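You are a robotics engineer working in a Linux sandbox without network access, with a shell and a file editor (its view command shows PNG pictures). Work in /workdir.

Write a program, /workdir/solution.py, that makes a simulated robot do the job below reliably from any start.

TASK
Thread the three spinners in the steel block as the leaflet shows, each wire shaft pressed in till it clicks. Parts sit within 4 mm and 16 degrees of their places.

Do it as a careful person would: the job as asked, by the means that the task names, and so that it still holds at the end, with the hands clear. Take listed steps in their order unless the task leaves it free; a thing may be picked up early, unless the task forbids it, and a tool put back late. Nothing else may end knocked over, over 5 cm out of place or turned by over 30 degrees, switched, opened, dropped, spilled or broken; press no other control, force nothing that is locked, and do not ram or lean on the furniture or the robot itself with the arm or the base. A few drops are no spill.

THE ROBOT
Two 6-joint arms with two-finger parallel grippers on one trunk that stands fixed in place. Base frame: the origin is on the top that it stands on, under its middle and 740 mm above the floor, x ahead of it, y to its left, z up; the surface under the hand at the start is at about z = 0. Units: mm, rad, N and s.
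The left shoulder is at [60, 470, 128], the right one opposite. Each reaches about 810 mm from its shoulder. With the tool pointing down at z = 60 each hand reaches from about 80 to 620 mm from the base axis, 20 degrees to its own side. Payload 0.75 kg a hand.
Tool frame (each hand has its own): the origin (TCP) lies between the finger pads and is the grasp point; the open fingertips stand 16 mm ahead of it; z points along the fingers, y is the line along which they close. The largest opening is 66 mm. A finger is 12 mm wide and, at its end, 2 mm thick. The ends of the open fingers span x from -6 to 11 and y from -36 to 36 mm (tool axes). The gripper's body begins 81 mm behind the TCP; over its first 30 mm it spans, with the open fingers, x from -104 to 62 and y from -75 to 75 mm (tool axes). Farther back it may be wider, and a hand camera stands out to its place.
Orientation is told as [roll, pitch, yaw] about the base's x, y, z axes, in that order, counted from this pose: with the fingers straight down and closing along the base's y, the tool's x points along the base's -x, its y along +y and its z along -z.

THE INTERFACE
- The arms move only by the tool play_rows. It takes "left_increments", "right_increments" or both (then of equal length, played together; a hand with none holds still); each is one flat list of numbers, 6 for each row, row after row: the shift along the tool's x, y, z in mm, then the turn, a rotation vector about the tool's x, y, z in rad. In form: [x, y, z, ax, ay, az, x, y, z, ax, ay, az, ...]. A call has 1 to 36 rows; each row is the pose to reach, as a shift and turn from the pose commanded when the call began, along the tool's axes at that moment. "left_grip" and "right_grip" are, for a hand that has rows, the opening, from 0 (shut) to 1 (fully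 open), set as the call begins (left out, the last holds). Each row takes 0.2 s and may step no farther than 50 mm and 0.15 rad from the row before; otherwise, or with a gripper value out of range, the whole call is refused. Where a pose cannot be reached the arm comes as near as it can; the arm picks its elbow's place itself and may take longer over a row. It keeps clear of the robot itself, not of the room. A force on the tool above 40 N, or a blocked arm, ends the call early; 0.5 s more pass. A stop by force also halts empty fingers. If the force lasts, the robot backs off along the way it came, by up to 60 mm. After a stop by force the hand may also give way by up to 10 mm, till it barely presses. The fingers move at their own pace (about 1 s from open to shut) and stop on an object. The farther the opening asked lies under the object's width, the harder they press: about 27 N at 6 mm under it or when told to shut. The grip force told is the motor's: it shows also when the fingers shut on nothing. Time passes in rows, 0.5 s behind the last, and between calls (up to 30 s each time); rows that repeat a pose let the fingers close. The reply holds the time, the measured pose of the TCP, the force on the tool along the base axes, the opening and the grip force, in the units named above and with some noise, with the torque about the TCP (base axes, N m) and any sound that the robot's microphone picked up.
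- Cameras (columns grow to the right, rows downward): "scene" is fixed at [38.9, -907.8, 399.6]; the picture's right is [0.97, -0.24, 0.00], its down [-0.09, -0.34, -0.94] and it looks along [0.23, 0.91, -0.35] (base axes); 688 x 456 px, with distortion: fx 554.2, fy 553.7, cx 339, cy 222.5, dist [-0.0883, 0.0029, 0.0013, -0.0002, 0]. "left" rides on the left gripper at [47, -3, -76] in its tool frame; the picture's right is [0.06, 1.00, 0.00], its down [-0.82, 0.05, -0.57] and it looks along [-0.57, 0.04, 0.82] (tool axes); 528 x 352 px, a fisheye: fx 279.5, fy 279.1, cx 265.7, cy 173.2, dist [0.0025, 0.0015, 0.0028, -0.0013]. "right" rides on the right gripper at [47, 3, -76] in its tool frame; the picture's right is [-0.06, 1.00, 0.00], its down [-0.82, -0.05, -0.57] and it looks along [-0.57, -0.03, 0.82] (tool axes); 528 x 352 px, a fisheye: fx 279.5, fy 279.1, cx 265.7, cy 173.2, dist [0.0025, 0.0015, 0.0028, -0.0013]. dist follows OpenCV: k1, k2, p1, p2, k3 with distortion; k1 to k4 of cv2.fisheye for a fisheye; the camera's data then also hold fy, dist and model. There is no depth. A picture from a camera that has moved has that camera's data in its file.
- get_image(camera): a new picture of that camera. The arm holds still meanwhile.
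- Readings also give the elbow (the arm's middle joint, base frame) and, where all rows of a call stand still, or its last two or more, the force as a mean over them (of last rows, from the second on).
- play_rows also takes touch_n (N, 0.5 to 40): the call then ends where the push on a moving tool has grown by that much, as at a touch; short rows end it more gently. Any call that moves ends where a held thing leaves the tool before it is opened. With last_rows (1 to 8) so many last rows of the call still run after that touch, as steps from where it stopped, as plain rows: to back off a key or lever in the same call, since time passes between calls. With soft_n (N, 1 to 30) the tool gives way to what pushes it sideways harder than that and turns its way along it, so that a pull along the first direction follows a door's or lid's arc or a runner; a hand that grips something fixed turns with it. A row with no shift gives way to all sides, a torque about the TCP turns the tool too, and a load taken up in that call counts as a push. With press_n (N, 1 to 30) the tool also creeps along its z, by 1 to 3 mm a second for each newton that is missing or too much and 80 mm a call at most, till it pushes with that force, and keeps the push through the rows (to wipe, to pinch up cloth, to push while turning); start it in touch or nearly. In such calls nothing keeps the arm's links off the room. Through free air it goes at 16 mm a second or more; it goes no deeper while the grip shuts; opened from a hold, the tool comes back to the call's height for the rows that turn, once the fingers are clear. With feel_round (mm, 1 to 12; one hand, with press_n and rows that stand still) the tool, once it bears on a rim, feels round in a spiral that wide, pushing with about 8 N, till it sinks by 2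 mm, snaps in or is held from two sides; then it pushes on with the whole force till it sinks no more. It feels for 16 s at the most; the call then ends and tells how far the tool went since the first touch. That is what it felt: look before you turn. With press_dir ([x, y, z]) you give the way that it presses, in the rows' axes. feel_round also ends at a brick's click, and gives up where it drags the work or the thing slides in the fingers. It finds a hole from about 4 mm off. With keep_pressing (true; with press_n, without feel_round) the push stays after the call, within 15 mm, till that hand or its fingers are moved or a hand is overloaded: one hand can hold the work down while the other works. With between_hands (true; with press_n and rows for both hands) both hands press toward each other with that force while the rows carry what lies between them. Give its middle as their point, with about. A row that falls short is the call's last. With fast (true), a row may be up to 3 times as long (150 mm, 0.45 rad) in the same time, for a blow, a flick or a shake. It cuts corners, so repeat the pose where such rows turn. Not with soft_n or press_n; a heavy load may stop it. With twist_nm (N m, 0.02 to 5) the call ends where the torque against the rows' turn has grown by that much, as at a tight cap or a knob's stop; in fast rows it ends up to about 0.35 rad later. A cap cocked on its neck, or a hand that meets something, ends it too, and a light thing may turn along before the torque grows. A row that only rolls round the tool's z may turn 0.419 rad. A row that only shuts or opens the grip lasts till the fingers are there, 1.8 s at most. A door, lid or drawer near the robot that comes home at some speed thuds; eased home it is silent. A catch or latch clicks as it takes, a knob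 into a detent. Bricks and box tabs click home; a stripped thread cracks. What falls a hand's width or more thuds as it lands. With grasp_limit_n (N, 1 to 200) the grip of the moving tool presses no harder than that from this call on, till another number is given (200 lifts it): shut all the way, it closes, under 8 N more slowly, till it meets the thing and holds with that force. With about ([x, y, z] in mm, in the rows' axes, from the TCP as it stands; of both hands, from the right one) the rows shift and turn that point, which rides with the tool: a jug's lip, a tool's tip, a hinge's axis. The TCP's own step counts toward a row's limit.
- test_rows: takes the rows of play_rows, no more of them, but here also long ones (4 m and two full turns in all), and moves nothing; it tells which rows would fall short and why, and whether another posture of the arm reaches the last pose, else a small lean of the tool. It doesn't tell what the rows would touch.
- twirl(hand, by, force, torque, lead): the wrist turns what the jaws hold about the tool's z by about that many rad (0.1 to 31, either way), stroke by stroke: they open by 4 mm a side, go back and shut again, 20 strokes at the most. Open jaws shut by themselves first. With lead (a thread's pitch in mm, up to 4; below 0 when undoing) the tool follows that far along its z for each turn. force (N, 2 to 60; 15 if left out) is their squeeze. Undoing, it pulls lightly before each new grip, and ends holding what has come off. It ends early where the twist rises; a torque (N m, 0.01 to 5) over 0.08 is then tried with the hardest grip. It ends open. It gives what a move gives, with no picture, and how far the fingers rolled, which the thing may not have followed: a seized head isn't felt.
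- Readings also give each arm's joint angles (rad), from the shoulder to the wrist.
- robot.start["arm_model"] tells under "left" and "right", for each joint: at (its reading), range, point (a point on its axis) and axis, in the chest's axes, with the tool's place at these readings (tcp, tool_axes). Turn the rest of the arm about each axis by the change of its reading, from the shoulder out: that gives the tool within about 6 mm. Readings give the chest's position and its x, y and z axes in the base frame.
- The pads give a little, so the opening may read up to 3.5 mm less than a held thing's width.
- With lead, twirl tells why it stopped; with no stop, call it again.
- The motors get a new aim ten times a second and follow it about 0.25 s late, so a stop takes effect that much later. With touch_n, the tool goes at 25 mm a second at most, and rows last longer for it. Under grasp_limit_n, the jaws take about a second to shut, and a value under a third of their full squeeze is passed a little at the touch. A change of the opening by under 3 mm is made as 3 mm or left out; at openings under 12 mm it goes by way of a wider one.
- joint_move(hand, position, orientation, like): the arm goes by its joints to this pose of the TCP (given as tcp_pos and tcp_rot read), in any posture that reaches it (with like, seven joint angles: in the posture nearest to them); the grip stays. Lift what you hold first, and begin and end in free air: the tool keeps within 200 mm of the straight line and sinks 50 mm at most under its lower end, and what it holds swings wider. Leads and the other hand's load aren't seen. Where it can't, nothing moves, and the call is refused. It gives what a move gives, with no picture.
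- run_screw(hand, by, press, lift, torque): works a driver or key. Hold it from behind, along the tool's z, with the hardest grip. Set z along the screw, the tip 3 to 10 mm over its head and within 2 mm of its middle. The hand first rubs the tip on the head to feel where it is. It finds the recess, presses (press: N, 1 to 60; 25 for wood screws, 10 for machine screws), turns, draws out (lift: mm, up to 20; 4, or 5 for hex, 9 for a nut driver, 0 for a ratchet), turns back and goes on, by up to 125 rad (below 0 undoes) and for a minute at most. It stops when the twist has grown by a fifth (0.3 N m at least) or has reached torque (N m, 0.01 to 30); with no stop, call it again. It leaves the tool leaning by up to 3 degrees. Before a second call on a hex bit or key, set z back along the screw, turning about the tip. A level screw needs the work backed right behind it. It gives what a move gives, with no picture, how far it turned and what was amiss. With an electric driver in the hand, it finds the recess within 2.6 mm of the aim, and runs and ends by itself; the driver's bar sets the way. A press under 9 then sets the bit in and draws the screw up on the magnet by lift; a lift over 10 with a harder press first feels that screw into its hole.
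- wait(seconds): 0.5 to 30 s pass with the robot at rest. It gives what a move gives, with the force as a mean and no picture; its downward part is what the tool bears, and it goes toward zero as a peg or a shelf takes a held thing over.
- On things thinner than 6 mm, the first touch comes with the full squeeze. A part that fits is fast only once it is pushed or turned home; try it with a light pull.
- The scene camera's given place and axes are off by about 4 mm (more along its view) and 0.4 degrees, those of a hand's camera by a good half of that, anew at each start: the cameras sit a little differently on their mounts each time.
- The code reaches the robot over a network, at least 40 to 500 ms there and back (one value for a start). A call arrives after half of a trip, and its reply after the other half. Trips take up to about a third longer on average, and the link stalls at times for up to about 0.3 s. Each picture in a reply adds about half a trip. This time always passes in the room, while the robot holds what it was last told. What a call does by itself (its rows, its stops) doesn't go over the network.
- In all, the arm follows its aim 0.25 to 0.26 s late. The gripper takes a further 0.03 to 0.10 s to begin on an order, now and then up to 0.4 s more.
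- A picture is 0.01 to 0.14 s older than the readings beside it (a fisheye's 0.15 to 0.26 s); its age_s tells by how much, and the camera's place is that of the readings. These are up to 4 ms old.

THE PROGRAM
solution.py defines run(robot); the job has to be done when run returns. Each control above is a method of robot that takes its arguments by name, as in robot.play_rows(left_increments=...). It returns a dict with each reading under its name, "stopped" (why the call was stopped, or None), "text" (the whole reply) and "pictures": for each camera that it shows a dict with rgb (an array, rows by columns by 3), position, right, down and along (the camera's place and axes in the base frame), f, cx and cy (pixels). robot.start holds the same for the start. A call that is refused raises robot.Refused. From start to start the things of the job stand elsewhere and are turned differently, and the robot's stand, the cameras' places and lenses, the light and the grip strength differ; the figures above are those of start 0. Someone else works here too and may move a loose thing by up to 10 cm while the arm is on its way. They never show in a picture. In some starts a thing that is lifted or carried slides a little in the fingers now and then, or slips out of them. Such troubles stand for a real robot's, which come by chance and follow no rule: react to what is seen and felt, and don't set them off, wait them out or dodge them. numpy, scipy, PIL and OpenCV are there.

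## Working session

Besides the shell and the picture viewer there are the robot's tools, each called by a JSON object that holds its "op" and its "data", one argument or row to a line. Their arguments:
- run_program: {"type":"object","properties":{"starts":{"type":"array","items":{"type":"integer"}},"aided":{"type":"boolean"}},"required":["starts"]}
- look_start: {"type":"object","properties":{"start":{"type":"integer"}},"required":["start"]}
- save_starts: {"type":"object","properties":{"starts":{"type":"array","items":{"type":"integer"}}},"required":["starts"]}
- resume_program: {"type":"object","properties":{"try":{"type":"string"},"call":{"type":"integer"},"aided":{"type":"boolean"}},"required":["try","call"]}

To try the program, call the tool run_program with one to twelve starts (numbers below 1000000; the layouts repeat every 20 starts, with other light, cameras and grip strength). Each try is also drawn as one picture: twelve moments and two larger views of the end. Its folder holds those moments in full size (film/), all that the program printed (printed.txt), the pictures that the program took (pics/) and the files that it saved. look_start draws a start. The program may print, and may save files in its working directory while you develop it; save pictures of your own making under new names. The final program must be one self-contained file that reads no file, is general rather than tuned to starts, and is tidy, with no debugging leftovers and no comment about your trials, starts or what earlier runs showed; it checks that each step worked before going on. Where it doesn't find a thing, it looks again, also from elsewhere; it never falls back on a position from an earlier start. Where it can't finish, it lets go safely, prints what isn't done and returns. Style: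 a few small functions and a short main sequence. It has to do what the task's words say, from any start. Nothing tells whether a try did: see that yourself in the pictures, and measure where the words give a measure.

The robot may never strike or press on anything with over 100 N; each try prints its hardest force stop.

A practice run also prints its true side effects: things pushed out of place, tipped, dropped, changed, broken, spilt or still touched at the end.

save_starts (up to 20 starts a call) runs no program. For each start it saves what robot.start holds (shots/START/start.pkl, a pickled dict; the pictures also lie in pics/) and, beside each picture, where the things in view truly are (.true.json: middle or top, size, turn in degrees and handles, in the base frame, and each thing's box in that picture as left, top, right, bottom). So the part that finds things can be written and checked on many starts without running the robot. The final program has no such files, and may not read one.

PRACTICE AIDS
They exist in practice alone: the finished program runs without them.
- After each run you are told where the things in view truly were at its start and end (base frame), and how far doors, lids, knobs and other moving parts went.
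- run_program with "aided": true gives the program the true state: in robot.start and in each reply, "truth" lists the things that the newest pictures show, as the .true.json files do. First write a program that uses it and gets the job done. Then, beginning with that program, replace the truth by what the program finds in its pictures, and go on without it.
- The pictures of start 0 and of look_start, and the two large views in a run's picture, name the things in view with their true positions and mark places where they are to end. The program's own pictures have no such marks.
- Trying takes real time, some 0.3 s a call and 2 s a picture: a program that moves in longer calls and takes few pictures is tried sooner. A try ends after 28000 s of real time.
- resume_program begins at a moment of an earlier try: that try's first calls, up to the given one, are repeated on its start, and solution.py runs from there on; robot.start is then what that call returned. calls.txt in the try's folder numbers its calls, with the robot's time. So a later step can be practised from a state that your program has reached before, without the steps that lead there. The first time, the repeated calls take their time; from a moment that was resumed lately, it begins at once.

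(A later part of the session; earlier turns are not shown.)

```bash
cd /workdir; cat src/10_kin.py src/20_cam.py
```

```text
"""Threads three inline spinners. Units: mm, rad; the base frame unless told otherwise."""
import copy

import cv2
import numpy as np
from scipy import ndimage, sparse
from scipy.linalg import block_diag
from scipy.optimize import least_squares
from scipy.spatial import ConvexHull
from scipy.spatial.distance import cdist
from scipy.spatial.transform import Rotation

UP = np.array([0.0, 0.0, 1.0])
TOOL_DOWN = np.diag([-1.0, 1.0, -1.0])


# ---------------------------------------------------------------- geometry and kinematics

def unit(v):
    v = np.asarray(v, float)
    return v / (np.linalg.norm(v, axis=-1, keepdims=True) + 1e-12)


def turn(rotvec):
    return Rotation.from_rotvec(rotvec).as_matrix()


def rotvec(R):
    return Rotation.from_matrix(R).as_rotvec()


def about(axis, angle):
    """Rotations about the x (0), y (1) or z (2) axis, for any array of angles."""
    angle = np.asarray(angle, float)
    R = np.zeros(angle.shape + (3, 3))
    i, j = (axis + 1) % 3, (axis + 2) % 3
    R[..., axis, axis] = 1
    R[..., i, i] = R[..., j, j] = np.cos(angle)
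    R[..., j, i] = np.sin(angle)
    R[..., i, j] = -np.sin(angle)
    return R


def flip(R):
    return np.swapaxes(R, -1, -2)


def apply(R, v):
    return np.einsum('...ij,...j->...i', R, v)


def wrap(angle):
    return (angle + np.pi) % (2 * np.pi) - np.pi


def short_of(value, wanted, scale):
    """A cost for falling short of what is wanted."""
    return (np.maximum(wanted - value, 0) / scale) ** 2


def grid(*values):
    """All combinations of these values, a row each."""
    return np.stack(np.meshgrid(*values, indexing='ij'), -1).reshape(-1, len(values)).astype(float)


def tool_axes(heading, lean=0.0):
    """The tool with its camera facing that heading, the fingers leaning forward from straight down."""
    return about(2, heading) @ about(1, -np.asarray(lean)) @ TOOL_DOWN


JOINT_LOW = np.array([-3.054, -1.815, 0.25, -3.054, 0.18, -3.054])
JOINT_HIGH = np.array([3.054, 1.221, 3.106, 3.054, 2.199, 3.054])
UPPER_ARM, FOREARM, WRIST = np.array([60.0, 0.0, 300.0]), 300.0, 199.8


class Arm:
    """The kinematics of the right (side 1) or left (side -1) arm."""

    def __init__(self, side):
        self.side, self.shoulder, self.axes = side, np.array([60.0, -470.0 * side, 128.0]), np.eye(3)

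    def forward(self, q):
        """TCP, tool axes, elbow and wrist for joint angles q."""
        upper = self.axes @ about(2, self.side * q[..., 0]) @ about(1, q[..., 1])
        fore = upper @ about(1, q[..., 2])
        R = fore @ about(2, self.side * q[..., 3]) @ about(1, q[..., 4]) @ about(2, self.side * q[..., 5])
        elbow = self.shoulder + upper @ UPPER_ARM
        wrist = elbow + FOREARM * fore[..., 2]
        return wrist + WRIST * R[..., 2], R, elbow, wrist

    def inverse(self, p, R):
        """Joint angles for a tool pose, with the wrist bent the way it is at the start; NaN out of reach."""
        w = (p - WRIST * R[..., 2] - self.shoulder) @ self.axes
        out, dist, upper = np.hypot(w[..., 0], w[..., 1]), np.linalg.norm(w, axis=-1), np.linalg.norm(UPPER_ARM)
        cosine = (dist ** 2 + upper ** 2 - FOREARM ** 2) / (2 * dist * upper)
        waist = np.arctan2(w[..., 1], w[..., 0])
        rise = np.arctan2(out, w[..., 2]) - np.arccos(np.where(abs(cosine) < 1, cosine, np.nan))
        lift = rise - np.arctan2(UPPER_ARM[0], UPPER_ARM[2])
        fore = np.arctan2(out - upper * np.sin(rise), w[..., 2] - upper * np.cos(rise))
        M = flip(self.axes @ about(2, waist) @ about(1, fore)) @ R
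        return np.stack([self.side * waist, lift, fore - lift, self.side * np.arctan2(M[..., 1, 2], M[..., 0, 2]),
                         np.arccos(np.clip(M[..., 2, 2], -1, 1)), self.side * np.arctan2(M[..., 2, 1], -M[..., 2, 0])], -1)

    def jacobian(self, q):
        """The TCP's shift and the tool's turn for each joint's turn."""
        p, R = self.forward(q + 1e-6 * np.vstack([np.zeros(6), np.eye(6)]))[:2]
        return np.hstack([p[1:] - p[0], rotvec(R[1:] @ R[0].T)]).T / 1e-6

    def allows(self, q, margin=0.1):
        """Inside the joints' ranges, off the dead points, and the upper arm not leaning back to the wall on the left."""
        back = -UPPER_ARM[2] * np.sin(q[..., 1])
        sideways = (back + 25) * np.sin(q[..., 0]) + 45 * np.cos(q[..., 0])
        return (np.all((q > JOINT_LOW + margin) & (q < JOINT_HIGH - margin), -1) & (back < 200)
                & ((self.side > 0) | (sideways < 114 - 60 * margin)))

    def strain(self, q):
        """Zero in postures that move precisely; it grows near full stretch, a straight wrist and the joints' ends."""
        to_ends = np.minimum(q - JOINT_LOW, JOINT_HIGH - q).min(-1)
        return short_of(q[..., 2], 1.0, 0.28) + short_of(q[..., 4], 0.5, 0.25) + short_of(to_ends, 0.3, 0.2)


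# ---------------------------------------------------------------- hand cameras

def camera_axes(picture):
    u, _, v = np.linalg.svd(np.array([picture['right'], picture['down'], picture['along']]).T)
    return u @ v


class Lens:
    """A fisheye lens: points in the camera's axes to pixels and back."""

    def __init__(self, picture):
        self.focal = np.array([picture['f'], picture['fy']])
        self.centre = np.array([picture['cx'], picture['cy']])
        self.dist = np.r_[np.array(picture['dist'])[::-1], 1.0]

    def pixels(self, points):
        off = np.hypot(points[..., 0], points[..., 1]) + 1e-12
        angle = np.arctan2(off, points[..., 2])
        return points[..., :2] * (angle * np.polyval(self.dist, angle ** 2) / off)[..., None] * self.focal + self.centre

    def rays(self, pixels):
        m = (np.asarray(pixels, float) - self.centre) / self.focal
        bent = np.linalg.norm(m, axis=-1) + 1e-12
        angle = bent
        for _ in range(4):
            angle = bent / np.polyval(self.dist, angle ** 2)
        return np.concatenate([m * (np.sin(angle) / bent)[..., None], np.cos(angle)[..., None]], -1)


def true_camera(hand, p, R, q, errors):
    """The true pose of a camera that is read at (p, R); errors are six joint offsets, then the mount's shift and turn."""
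    p0, R0 = hand.as_read.forward(q)[:2]
    p1, R1 = hand.arm.forward(q + errors[:6])[:2]
    change = R1 @ R0.T
    return p1 + change @ (p - p0 + R @ errors[6:9]), change @ R @ turn(errors[9:])


class View:
    """A picture of a hand's camera, with the true pose of the camera and of the tool."""

    shade = 1.0

    def __init__(self, hand, picture):
        self.hand, self.lens, self.rgb = hand, hand.lens, picture['rgb']
        self.read = (np.array(picture['position'], float), camera_axes(picture), hand.q.copy())
        self.opening, self.even, self.clear = hand.opening, None, None
        self.locate()

    def locate(self):
        self.p, self.R = true_camera(self.hand, *self.read, self.hand.errors)
        shift, axes = self.hand.mount()
        self.tool_R = self.R @ axes.T
        self.tool_p = self.p - self.tool_R @ shift

    def pixels(self, points):
        return self.lens.pixels((np.asarray(points, float) - self.p) @ self.R)

    def rays(self, pixels):
        return self.lens.rays(pixels) @ self.R.T

    def to_fingers(self, rays, margin=1.0):
        """How far these rays go till they meet the hand's own fingers."""
        origin = (self.p - self.tool_p) @ self.tool_R
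        return np.min([f.hit(origin, rays @ self.tool_R, self.opening, margin) for f in FINGERS], 0)

    def balanced(self):
        """The picture with the table's grey at 125."""
        if self.even is None:
            self.even = np.clip(self.rgb * (125 / self.hand.grey), 0, 255).round().astype(np.uint8)
        return self.even

    def uncovered(self):
        """One in the pixels that the fingers don't cover."""
        if self.clear is None:
            rows, columns = self.rgb.shape[:2]
            coarse = np.isinf(self.to_fingers(self.rays(np.mgrid[0.5:columns:2, 0.5:rows:2].T), 0.2))
            self.clear = np.kron(coarse, np.ones((2, 2), np.uint8))
        return self.clear

    def in_hand(self):
        """The same picture, told in the tool's frame, for a thing in the shade of the fingers."""
        view = copy.copy(self)
        view.even, view.clear, view.shade = self.balanced(), self.uncovered(), 2.6
        (view.p, view.R), view.tool_p, view.tool_R = self.hand.mount(), np.zeros(3), np.eye(3)
        return view

    def without(self, things, margin=0):
        """The same picture, with these things counted as cover."""
        view = copy.copy(self)
        view.even, view.clear = self.balanced(), self.uncovered().copy()
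        for thing, piece in ((thing, piece) for thing in things for piece in thing.shape.pieces if piece.hull):
            corners = thing.at(piece.points)
            if (unit(corners - self.p) @ self.R[:, 2]).min() > 0.2:
                cv2.fillConvexPoly(view.clear, cv2.convexHull(self.pixels(corners).round().astype(np.int32)), 0)
        view.clear = cv2.erode(view.clear, np.ones((2 * margin + 1,) * 2, np.uint8))
        return view

    def without_held(self):
        return self.without([self.hand.held.from_frame(self.tool_p, self.tool_R)], 2)

    def on_level(self, pixels, height):
        rays = self.rays(pixels)
        return self.p + rays * ((height - self.p[2]) / np.minimum(rays[..., 2], -1e-3))[..., None]


def crossing(origins, rays):
    """The point nearest to all rays."""
    across = np.eye(3) - rays[:, :, None] * rays[:, None, :]
    return np.linalg.solve(across.sum(0) + 1e-9 * np.eye(3), apply(across, origins).sum(0))
```

```bash
cd /workdir; cat src/30_hand.py src/40_calib.py
```

```text
# ---------------------------------------------------------------- one arm with its gripper and camera

FULL_OPENING = 66.0
# How far the command leads each joint when it turns down (first row) and up: at the start, and the bounds of what is learnt.
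LAG = np.array([[-3.0, -38.0, -13.0, -4.0, -5.0, -4.0], [3.0, -4.0, 3.0, 4.0, 4.0, 4.0]]) * 1e-3
LAG_LEEWAY = np.array([6.0, 22.0, 18.0, 11.0, 11.0, 9.0]) * 1e-3


class Stopped(Exception):
    """A move ended early or went astray."""


class Hand:
    """Works in true joint angles (reading plus offset) and commands ahead of the joints' friction."""

    def __init__(self, robot, name):
        self.robot, self.name, self.side = robot, name, 1 if name == 'right' else -1
        self.arm, self.as_read, self.lens = Arm(self.side), Arm(self.side), Lens(robot.start['pictures'][name])
        self.errors, self.mounts, self.grey = np.zeros(12), [], None
        self.held, self.clicked, self.lag = None, False, LAG
        self.read(robot.start)
        self.aim = self.q.copy()

    def read(self, reply):
        """Takes in a reply; the joint readings are sharpened by the finer readings of the tool."""
        self.reply, self.opening = reply, reply[self.name + '_opening']
        self.force = np.array(reply[self.name + '_force'], float)
        self.clicked |= any(line.startswith('heard') and ('snap' in line or 'click' in line)
                            for line in reply.get('text', '').splitlines())
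        q = np.delete(reply[self.name + '_joint angles'], 2)
        self.read_p = np.array(reply[self.name + '_tcp_pos'], float)
        self.read_R = Rotation.from_euler('xyz', reply[self.name + '_tcp_rot']).as_matrix() @ TOOL_DOWN
        p, R = self.as_read.forward(q)[:2]
        weight = np.array([8.0] * 3 + [1000.0] * 3)
        J = self.as_read.jacobian(q) * weight[:, None]
        gap = np.r_[self.read_p - p, rotvec(self.read_R @ R.T)] * weight
        self.q = q + np.linalg.solve(J.T @ J + 1e6 * np.eye(6), J.T @ gap)

    @property
    def joints(self):
        return self.q + self.errors[:6]

    @property
    def pose(self):
        return self.arm.forward(self.joints)[:2]

    def mount(self):
        """The camera's true place and axes in the tool's frame."""
        mean = np.median(self.mounts, 0)
        axes = turn(mean[3:])
        return mean[:3] + axes @ self.errors[6:9], axes @ turn(self.errors[9:])

    def look(self):
        picture = self.robot.get_image(camera=self.name)['pictures'][self.name]
        self.mounts.append(np.r_[(picture['position'] - self.read_p) @ self.read_R,
                                 rotvec(self.read_R.T @ camera_axes(picture))])
        return View(self, picture)

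    def call(self, control, **arguments):
        try:
            self.read(control(**arguments))
        except self.robot.Refused as why:
            raise Stopped(f'refused: {why}') from why

    def sync(self):
        """Makes the commanded pose known again. The hand has to be in free air."""
        aim = self.q + self.lag.mean(0)
        p, R = self.as_read.forward(aim)[:2]
        angles = Rotation.from_matrix(R @ TOOL_DOWN).as_euler('xyz')
        self.call(self.robot.joint_move, hand=self.name, position=p.tolist(), orientation=angles.tolist(),
                  like=np.insert(aim, 2, 0).tolist())
        self.aim = aim

    def send(self, aims, **options):
        """Plays these commanded joint angles as rows, with more rows where a step is too long."""
        aims = np.vstack([self.aim, aims])
        p, R = self.as_read.forward(aims)[:2]
        size = np.maximum(np.linalg.norm(np.diff(p, axis=0), axis=1) / 44,
                          np.linalg.norm(rotvec(R[1:] @ flip(R[:-1])), axis=1) / 0.135)
        aims = np.vstack([np.linspace(a, b, int(n) + 2)[1:] for a, b, n in zip(aims, aims[1:], size)])
        for part in np.array_split(aims, -(-len(aims) // 36)):
            p0, R0 = self.as_read.forward(self.aim)[:2]
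            p, R = self.as_read.forward(part)[:2]
            rows = np.hstack([(p - p0) @ R0, rotvec(R0.T @ R)])
            self.going = part[-1]  #D
            self.call(self.robot.play_rows, **{self.name + '_increments': rows.ravel().tolist()}, **options)
            self.aim = part[-1]
            if self.reply['stopped']:
                self.aim = self.q.copy()
                raise Stopped(self.reply['stopped'])

    def follow(self, path, learn=True, hold=3, **options):
        """Moves through these true joint angles, a row each, and learns the friction from where it ends."""
        at, aim, way, aims = self.q, self.aim, np.zeros(6), []
        for q in np.asarray(path) - self.errors[:6]:
            moves = abs(q - at) > 8e-4
            way = np.where(moves, np.sign(q - at), way)
            at = np.where(moves, q, at)
            aim = np.where(moves, q + np.where(way > 0, self.lag[1], self.lag[0]), aim)
            aims.append(aim)
        first = np.asarray(path)[min(2, len(path) - 1)] - self.joints
        taken_up = self.q + self.lag.mean(0) + 0.4 * np.sign(first) * np.diff(self.lag, axis=0)[0]
        start = self.q
        self.send([np.where(abs(first) > 8e-4, taken_up, self.aim)] + aims + [aim] * hold, **options)
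        if learn:
            self.learn_lag(way, at - start)

    def learn_lag(self, way, travel):
        surprise = np.clip(self.aim - self.q - np.where(way > 0, self.lag[1], self.lag[0]), -0.012, 0.012)
        gain = np.where(way == 0, 0, np.where(abs(travel) > 0.008, 0.6, 0.25))
        change = gain * surprise * np.array([np.where(way < 0, 1, 0.4), np.where(way > 0, 1, 0.4)])
        self.lag = np.clip(self.lag + change, LAG - LAG_LEEWAY, LAG + LAG_LEEWAY)

    def swing(self, corners, step):
        """Goes through these postures, straight in joint space, easing in and out."""
        corners = np.vstack([self.joints, corners])
        dense = np.linspace(corners[:-1], corners[1:], 12, axis=1).reshape(-1, 6)
        p, R = self.arm.forward(dense)[:2]
        sizes = [np.linalg.norm(np.diff(p, axis=0), axis=1) / step, abs(np.diff(dense, axis=0)).max(1) / 0.14,
                 np.linalg.norm(rotvec(R[1:] @ flip(R[:-1])), axis=1) / 0.125]
        rows = np.r_[0, np.max(sizes, 0) + 1e-9].cumsum()
        share = np.r_[0.5, np.ones(int(rows[-1])), 0.5].cumsum()
        self.follow(np.array([np.interp(share / share[-1] * rows[-1], rows, q) for q in dense.T]).T)

    def line(self, p, R=None, step=12.0, **options):
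        """Takes the TCP straight to a pose, step mm a row."""
        p0, R0 = self.pose
        spin = np.zeros(3) if R is None else rotvec(R @ R0.T)
        rows = int(max(np.linalg.norm(p - p0) / step, np.linalg.norm(spin) / 0.08)) + 1
        share = np.arange(1, rows + 1)[:, None] / rows
        path = self.arm.inverse(p0 + share * (p - p0), turn(share * spin) @ R0)
        if not self.arm.allows(path, -0.02).all():
            raise Stopped('out of reach')
        self.follow(path, **options)

    def home_in(self, p, R, way, stops, within):
        """Comes up to a pose from this way, halting at each distance; again if it ends too far to the side."""
        for _ in range(4):
            for back in stops:
                self.line(p + back * way, R, step=6)
            aside = np.linalg.norm(np.cross(self.pose[0] - p, way))
            if aside < within:
                return
            stops = stops[-2:]
        if aside > within + 3.5:
            raise Stopped('something holds the hand back')

    def grip(self, opening, rows=1, **options):
        rest = self.q + self.lag.mean(0) + 0.5 * (self.aim - self.q - self.lag.mean(0))
        self.send([rest] * rows, **{self.name + '_grip': float(np.clip(opening / FULL_OPENING, 0, 1))}, **options)


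# ---------------------------------------------------------------- self-calibration

ERROR_SPREAD = np.r_[np.radians([3.0] * 6), [3.0] * 3, np.radians([0.25] * 3)]


def features(view):
    grey = cv2.cvtColor(view.rgb, cv2.COLOR_RGB2GRAY)
    grey = np.clip(grey * (190.0 / np.percentile(grey, 97)), 0, 255).astype(np.uint8)
    free = cv2.erode(view.uncovered(), np.ones((15, 15), np.uint8))
    points, marks = cv2.SIFT_create(900, contrastThreshold=0.02, enable_precise_upscale=True).detectAndCompute(
        grey, free)
    if marks is None:
        return np.zeros((0, 2)), np.zeros((0, 128), np.float32)
    return np.array([k.pt for k in points]), np.sqrt(marks / marks.sum(1, keepdims=True))


def matches(view_a, found_a, view_b, found_b):
    """Indices of features that look alike and agree with one motion of the camera."""
    (pixels_a, marks_a), (pixels_b, marks_b) = found_a, found_b
    if min(len(marks_a), len(marks_b)) < 15:
        return np.zeros((2, 0), int)
    gap = np.sqrt(np.maximum(2 - 2 * marks_a @ marks_b.T, 0))
    best, second = np.partition(gap, 1, axis=1)[:, :2].T
    a, b = np.arange(len(gap)), gap.argmin(1)
    rays_a, rays_b = view_a.lens.rays(pixels_a), view_b.lens.rays(pixels_b[b])
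    good = (gap.argmin(0)[b] == a) & (best < 0.72 * second) & (best < 0.4) & (rays_a[:, 2] > 0.3) & (rays_b[:, 2] > 0.3)
    if good.sum() < 12:
        return np.zeros((2, 0), int)
    flat_a, flat_b = (r[good, :2] / r[good, 2:] for r in (rays_a, rays_b))
    agree = cv2.findEssentialMat(flat_a, flat_b, np.eye(3), cv2.RANSAC, 0.999, 0.004)[1]
    if agree is None or agree.sum() < 12:
        return np.zeros((2, 0), int)
    return np.array([a[good], b[good]])[:, agree[:, 0] > 0]


def tracks(views):
    """Spots seen in three views or more: (view, spot) and pixel of each sighting, and the spots' rough places."""
    found = [features(v) for v in views]
    first = np.cumsum([0] + [len(f[0]) for f in found])
    links = np.hstack([matches(views[i], found[i], views[j], found[j]) + first[[i, j], None]
                       for i in range(len(views)) for j in range(i)])
    graph = sparse.coo_matrix((np.ones(links.shape[1]), tuple(links)), (first[-1], first[-1]))
    group = sparse.csgraph.connected_components(graph, directed=False)[1]
    seen_in = np.repeat(np.arange(len(views)), np.diff(first))
    pixels = np.vstack([f[0] for f in found])
    rays = np.vstack([v.rays(f[0]) for v, f in zip(views, found)])
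    origins = np.array([v.p for v in views])[seen_in]
    sightings, spots = [], []
    for g in np.flatnonzero(np.bincount(group) >= 3):
        members = np.flatnonzero(group == g)
        members = members[np.bincount(seen_in[members])[seen_in[members]] == 1]
        if len(members) < 3 or np.ptp(origins[members], axis=0).max() < 40:
            continue
        spot = crossing(origins[members], rays[members])
        if np.median((unit(spot - origins[members]) * rays[members]).sum(1)) > 0.99 and abs(spot[2] - 100) < 300:
            sightings += [(seen_in[m], len(spots), m) for m in members]
            spots.append(spot)
    view, spot, member = np.array(sightings, int).reshape(-1, 3).T
    return view, spot, pixels[member], np.array(spots)


def camera_poses(views, hands, errors):
    poses = [true_camera(v.hand, *v.read, errors[hands.index(v.hand)]) for v in views]
    return np.array([p for p, _ in poses]), np.array([R for _, R in poses])


def calibrate(hands, views):
    """Bundle adjustment of both arms' joint offsets and camera mounts. Gives the spots and the misfit in pixels."""
    view, spot, pixels, spots = tracks(views)
    errors, spread = np.array([h.errors for h in hands]), np.tile(ERROR_SPREAD, len(hands))
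    lens = views[0].lens
    for step in range(16):
        p, R = camera_poses(views, hands, errors)
        moved = [camera_poses(views, hands, errors + 1e-5 * d.reshape(errors.shape)) for d in np.eye(errors.size)]
        by_error = np.stack([np.hstack([p1 - p, rotvec(R1 @ flip(R))]) / 1e-5 for p1, R1 in moved], -1)
        arm = spots[spot] - p[view]
        local = apply(flip(R[view]), arm)
        misfit = pixels - lens.pixels(local)
        by_spot = np.stack([(lens.pixels(local + 1e-3 * d) - pixels + misfit) / 1e-3 for d in np.eye(3)], -1) @ flip(R[view])
        size = np.linalg.norm(misfit, axis=1)
        weight = (1 / 0.3 / np.sqrt(1 + (size / max(0.4, 20 * 0.6 ** step)) ** 2))[:, None, None]
        A = np.concatenate([-by_spot, np.cross(by_spot, arm[:, None])], -1) @ by_error[view] * weight
        B, r = by_spot * weight, misfit[..., None] * weight
        sums = sparse.csr_matrix((np.ones(len(spot)), (spot, np.arange(len(spot)))))
        BB, BA, Br = ((sums @ (flip(B) @ M).reshape(len(spot), -1)).reshape(len(spots), 3, -1) for M in (B, A, r))
        BB = np.linalg.inv(BB + 1e-4 * np.eye(3))
        normal = (flip(A) @ A).sum(0) - (flip(BA) @ BB @ BA).sum(0) + np.diag(spread ** -2)
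        pull = (flip(A) @ r).sum(0) - (flip(BA) @ BB @ Br).sum(0) - (errors.ravel() / spread ** 2)[:, None]
        change = np.linalg.solve(normal, pull)
        spots += (BB @ (Br - BA @ change))[..., 0]
        errors += change.reshape(errors.shape)
    for hand, e in zip(hands, errors):
        hand.errors = e
    for v in views:
        v.locate()
    return spots[np.bincount(spot, size < 1.0) >= 3], float(np.median(size))


def table_grey(views):
    """The table's colour in these pictures."""
    pixels, found = np.mgrid[4:528:8, 4:352:8].T.reshape(-1, 2), []
    for view in views:
        x, y = view.on_level(pixels, 0.0)[:, :2].T
        found.append(view.rgb[pixels[:, 1], pixels[:, 0]][(abs(x - 280) < 180) & (abs(y) < 480) & (view.uncovered()[pixels[:, 1], pixels[:, 0]] > 0)])
    colours = np.vstack(found) + 1.0
    warmth = colours[:, 0] / colours[:, 2]
    return np.median(colours[warmth < 1.1 * np.percentile(warmth, 30)], 0)
```

```bash
cd /workdir; cat src/50_room.py src/58_recipe.py src/60_survey.py
```

```text
# ---------------------------------------------------------------- clearance of gripper and arm

def highest(normals, offsets, points):
    """How far each point lies outside the farthest of some planes."""
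    heights = normals.astype(points.dtype) @ points.reshape(-1, 3).T
    heights += offsets.astype(points.dtype)[:, None]
    return heights.max(0).reshape(points.shape[:-1])


class Solid:
    """A convex piece of the gripper in the tool's frame; jaw tells which way it travels on opening."""

    def __init__(self, corners, jaw=0):
        hull = ConvexHull(corners)
        self.faces, self.jaw = np.unique(hull.equations.round(6), axis=0), jaw
        self.outline = np.unique(np.linspace(corners[:, None], corners[None], 5).reshape(-1, 3), axis=0)
        self.outline = self.outline[(abs(self.outline @ self.faces[:, :3].T + self.faces[:, 3]) < 0.01).sum(1) >= 2]

    def gap(self, points, opening):
        offset = self.faces[:, 3] - self.faces[:, 1] * self.jaw * opening / 2
        return highest(self.faces[:, :3], offset, points)

    def hit(self, origin, rays, opening, margin):
        """How far along each ray this piece begins, grown by the margin; infinity where the ray misses."""
        height = self.faces[:, :3] @ (origin - [0, self.jaw * opening / 2, 0]) + self.faces[:, 3] - margin
        slope = rays @ self.faces[:, :3].T
        at = -height / np.where(slope == 0, 1e-9, slope)
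        enter, leave = np.where(slope < 0, at, 0).max(-1), np.where(slope >= 0, at, np.inf).min(-1)
        return np.where(enter < leave, enter, np.inf)

    def edges(self, opening):
        return self.outline + [0, self.jaw * opening / 2, 0]


FINGERS = [Solid(corners * [1, jaw, 1], jaw) for corners in (
    np.vstack([grid((-5, 9.5), (0, 3), 16), grid((-30, 30), (0, 40), -73)]),
    grid((-30, 30), (14, 42), (-42, -73))) for jaw in (1, -1)]
GRIPPER = FINGERS + [Solid(grid((-25, 25), (-79, 79), (-103, -72))), Solid(grid((20, 64), (-12, 12), (-96, -71))),
                     Solid(grid((-121, -35), (-25, 25), (-143, -95))), Solid(grid((-42, 40), (-40, 40), (-235, -100)))]
FOREARM_RADIUS, LOAD_RADIUS = 47.0, 3.0
# About how far the gripper moves for one rad of each joint.
LEVER = np.array([500.0, 500, 400, 200, 220, 130])


def rod(a, b, radius, spacing=5.0):
    """Balls (x, y, z, radius) along a line."""
    a, b = np.asarray(a, float), np.asarray(b, float)
    points = np.linspace(a, b, int(np.linalg.norm(b - a) / spacing) + 2)
    return np.c_[points, np.broadcast_to(radius, len(points))]


class Slab:
    """A box in the room: its middle, its axes and half its size."""

    def __init__(self, middle, axes, half):
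        self.middle, self.axes, self.half = np.asarray(middle, float), axes, np.asarray(half, float)

    def gap(self, points):
        normals = np.vstack([self.axes.T, -self.axes.T])
        return highest(normals, -normals @ self.middle - np.tile(self.half, 2), points)


WALL = Slab((0, 1085, 0), np.eye(3), (2000, 500, 2000))


class Room:
    """What one hand has to keep clear of: balls (x, y, z, radius), slabs, the table and the robot."""

    def __init__(self, hand, other, balls=(), slabs=()):
        p, _, elbow, wrist = other.arm.forward(other.joints)
        robot = [rod((0, 0, 0), (-150, 0, 500), 60, 40), rod(other.arm.shoulder, elbow, 70, 50),
                 rod(elbow, wrist, 60, 50), rod(wrist, p, 110, 50), np.r_[hand.arm.shoulder - 40 * UP, 70][None]]
        self.hand, self.balls, self.slabs = hand, np.vstack(robot + list(balls)), [WALL] + list(slabs)
        self.sunk = 0.0

    def to_slabs(self, points):
        points = points + self.sunk * UP
        return np.min([points[..., 2]] + [s.gap(points) for s in self.slabs], 0)

    def to_balls(self, points, balls):
        return (cdist(points.reshape(-1, 3), balls[:, :3]) - balls[:, 3]).min(1, initial=99).reshape(points.shape[:-1])

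    def gaps(self, q, opening, load=None):
        """For each posture: the least gap of the fingers with their load (points in the tool's frame), and of the rest."""
        p, R, elbow, wrist = self.hand.arm.forward(q)
        near = self.balls[cdist((p + wrist) / 2, self.balls[:, :3]).min(0) < 220 + self.balls[:, 3]]
        local, radii = ((near[:, :3] - p[:, None]) @ R).astype(np.float32), near[:, 3].astype(np.float32)
        gaps = [np.minimum((solid.gap(local, opening) - radii).min(1, initial=99),
                           self.to_slabs(p[:, None] + solid.edges(opening) @ flip(R)).min(1)) for solid in GRIPPER]
        forearm = np.linspace(elbow, wrist, 9, axis=1)
        gaps.append(np.minimum(self.to_balls(forearm, self.balls[self.balls[:, 2] + self.balls[:, 3] > 60]),
                               self.to_slabs(forearm)).min(1) - FOREARM_RADIUS)
        front = np.minimum(gaps[0], gaps[1])
        if load is not None:
            points = p[:, None] + load @ flip(R)
            front = np.minimum(front, np.minimum(self.to_balls(points, near), self.to_slabs(points)).min(1) - LOAD_RADIUS)
        return front, np.min(gaps[2:], 0)

    def room_at(self, q, opening, load=None):
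        """The least gap of anything on the arm; far below zero outside the arm's limits."""
        fine, gap = self.hand.arm.allows(q, 0.02), np.full(len(q), -99.0)
        if fine.any():
            front, rest = self.gaps(q[fine], opening, load)
            gap[fine] = np.minimum(front, rest - 4)
        return gap

    def route(self, goal, wanted):
        """Postures to pass on the way to a goal, with more room the farther they are from both ends; or None."""
        ends, opening, load = np.array([self.hand.joints, goal]), self.hand.opening, self.hand.held and self.hand.held.load()
        at_ends = self.room_at(ends, opening, load)
        p, R = self.hand.arm.forward(ends)[:2]

        def free(q):
            away = cdist(q * LEVER, ends * LEVER)
            least = np.minimum(wanted, (at_ends - 1 + 0.08 * away).min(1))
            return self.room_at(q, opening, load) > np.where(away.min(1) < 150, least, np.maximum(least, 0))

        raised = [np.r_[waist, 0.0, 1.35, end[3:]] for waist in (*ends[:, 0], 0.8) for end in ends]
        above = np.vstack(raised + [self.hand.arm.inverse(p + rise * UP - back * R[..., 2], R)
                                    for rise in (0, 25, 60, 120, 200) for back in (0, 40) if rise or back])
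        way = shortest_way(np.vstack([ends, above[free(above)]]), free)
        return grown_way(ends, free) if way is None else way

    def travel(self, goal):
        for wanted, step in ((22.0, 36.0), (12.0, 24.0), (6.0, 14.0), (2.5, 8.0)):
            way = self.route(goal, wanted)
            if way is not None:
                note('  narrow way', wanted) if wanted < 20 else 0  #D
                return self.hand.swing(way, step)
        note('  no way', self.hand.joints * 57.3, goal * 57.3, self.gaps(np.array([self.hand.joints, goal]), self.hand.opening, self.hand.held and self.hand.held.load()), self.hand.pose[0], self.hand.arm.forward(goal)[0])  #D
        raise Stopped('no free way')

    def pictures_from(self, postures):
        views = []
        for q in postures:
            self.travel(q)
            views.append(self.hand.look())
        return views


def passable(a, b, free):
    return free(np.linspace(a, b, int(np.linalg.norm((b - a) * LEVER) / 12) + 3)[1:-1]).all()


def shortest_way(nodes, free, known=()):
    """The nodes after the first on the shortest free way to the second; links are checked only as they come up."""
    length, checked = cdist(nodes * LEVER, nodes * LEVER) + 30, set(known)
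    while True:
        before = sparse.csgraph.dijkstra(length, indices=1, return_predecessors=True)[1]
        if before[0] < 0:
            return None
        way = [0]
        while way[-1] != 1:
            way.append(before[way[-1]])
        for a, b in zip(way, way[1:]):
            if (a, b) not in checked and not passable(nodes[a], nodes[b], free):
                length[a, b] = length[b, a] = 0
                break
            checked.add((a, b))
        else:
            return nodes[way[1:]]


def grown_way(ends, free, rounds=120):
    """A way between two postures, found by growing a tree of free steps from each till they meet; or None."""
    rng, trees = np.random.default_rng(0), [[[end]] for end in ends]
    for k in range(rounds):
        tips = [np.array([branch[-1] for branch in tree]) for tree in trees]
        own, other = tips[k % 2], tips[1 - k % 2]
        aims = rng.choice(np.vstack(tips), 10) + rng.normal(size=(10, 6)) * rng.uniform(40, 300) / LEVER
        nearest = cdist(aims * LEVER, own * LEVER).argmin(1)
        steps = own[nearest] + unit((aims - own[nearest]) * LEVER) / LEVER * np.arange(12, 121, 12)[:, None, None]
        counts = free(steps.reshape(-1, 6)).reshape(-1, 10).cumprod(0).sum(0)
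        grown = [trees[k % 2][nearest[j]] + [steps[counts[j] - 1, j]] for j in np.flatnonzero(counts)]
        trees[k % 2] += grown
        for branch in grown[:3]:
            met = trees[1 - k % 2][np.linalg.norm((other - branch[-1]) * LEVER, axis=1).argmin()]
            if passable(branch[-1], met[-1], free):
                inner = (branch + met[::-1])[::-1 if k % 2 else 1][1:-1]
                order = [0, *range(2, len(inner) + 2), 1]
                return shortest_way(np.vstack([ends, inner]), free, zip(order, order[1:]))
    return None


# ---------------------------------------------------------------- the leaflet's recipe

SKIRTS = {colour: skirt(colour) for colour in ('purple', 'green', 'orange')}
BEADS = {colour: bead(colour) for colour in ('white', 'yellow', 'black', 'purple', 'red')}
GOLD, SILVER = blade('gold'), blade('silver')
# The leaflet's steps in their order: what goes on the wire at each label.
STEPS = [{'purple': WIRE, 'green': WIRE, 'orange': WIRE},
         SKIRTS,
         {'purple': WEIGHT, 'green': WEIGHT, 'orange': WEIGHT},
         {'purple': BEADS['white'], 'green': BEADS['yellow'], 'orange': BEADS['black']},
         {'purple': BEADS['purple'], 'green': GOLD, 'orange': GOLD},
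         {'purple': SILVER, 'green': BEADS['red'], 'orange': BEADS['white']},
         {'purple': BEADS['red']}]
# The way the blades point, from the direction purple to orange.
BLADE_HEADING = np.radians(-21.0)


# ---------------------------------------------------------------- the survey of the table

SURVEY_HEIGHT = 240.0
# x, y, heading and lean (degrees) of the right hand; the left hand's poses are their mirror images.
SURVEY_POSES = [(300, -60, 60, 15), (170, -10, 10, 5), (200, -70, -30, 35), (320, -40, -90, -15), (430, -70, -70, -20),
                (430, -150, -100, 5), (430, -250, -70, -30), (330, -280, 0, 0), (440, -170, 20, 60), (180, -160, 20, 15),
                (290, -430, 60, 25), (420, -330, 140, 15), (440, -380, 100, -15), (220, -410, 10, -5)]


def parked(hand):
    return hand.arm.inverse(np.array([260.0, -400.0 * hand.side, 280.0]), tool_axes(0.0))


def survey_postures(hand, poses):
    x, y, heading, lean = poses.T
    places = np.c_[x, y * hand.side, np.full(len(x), SURVEY_HEIGHT)]
    return hand.arm.inverse(places, tool_axes(np.radians(heading * hand.side), np.radians(lean)))


def survey(hands, variant=0):
    """Pictures of the whole table from well above the tallest things; each variant but 0 takes them from other places."""
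    views, slabs = [], [Slab((300, 0, 0), np.eye(3), (300, 600, 180))]
    scatter = np.random.default_rng(variant).uniform(-1, 1, (len(SURVEY_POSES), 4)) * (45, 45, 25, 10) * (variant > 0)
    for hand, other in (hands, hands[::-1]):
        Room(hand, other, slabs=slabs).travel(parked(hand))
    for hand, other in (hands, hands[::-1]):
        room = Room(hand, other, slabs=slabs)
        plain, varied = (survey_postures(hand, poses) for poses in (np.array(SURVEY_POSES), SURVEY_POSES + scatter))
        fine = hand.arm.allows(varied) & (room.room_at(varied, hand.opening) > 22)
        views += room.pictures_from(np.where(fine[:, None], varied, plain))
        room.travel(parked(hand))
    return views
```

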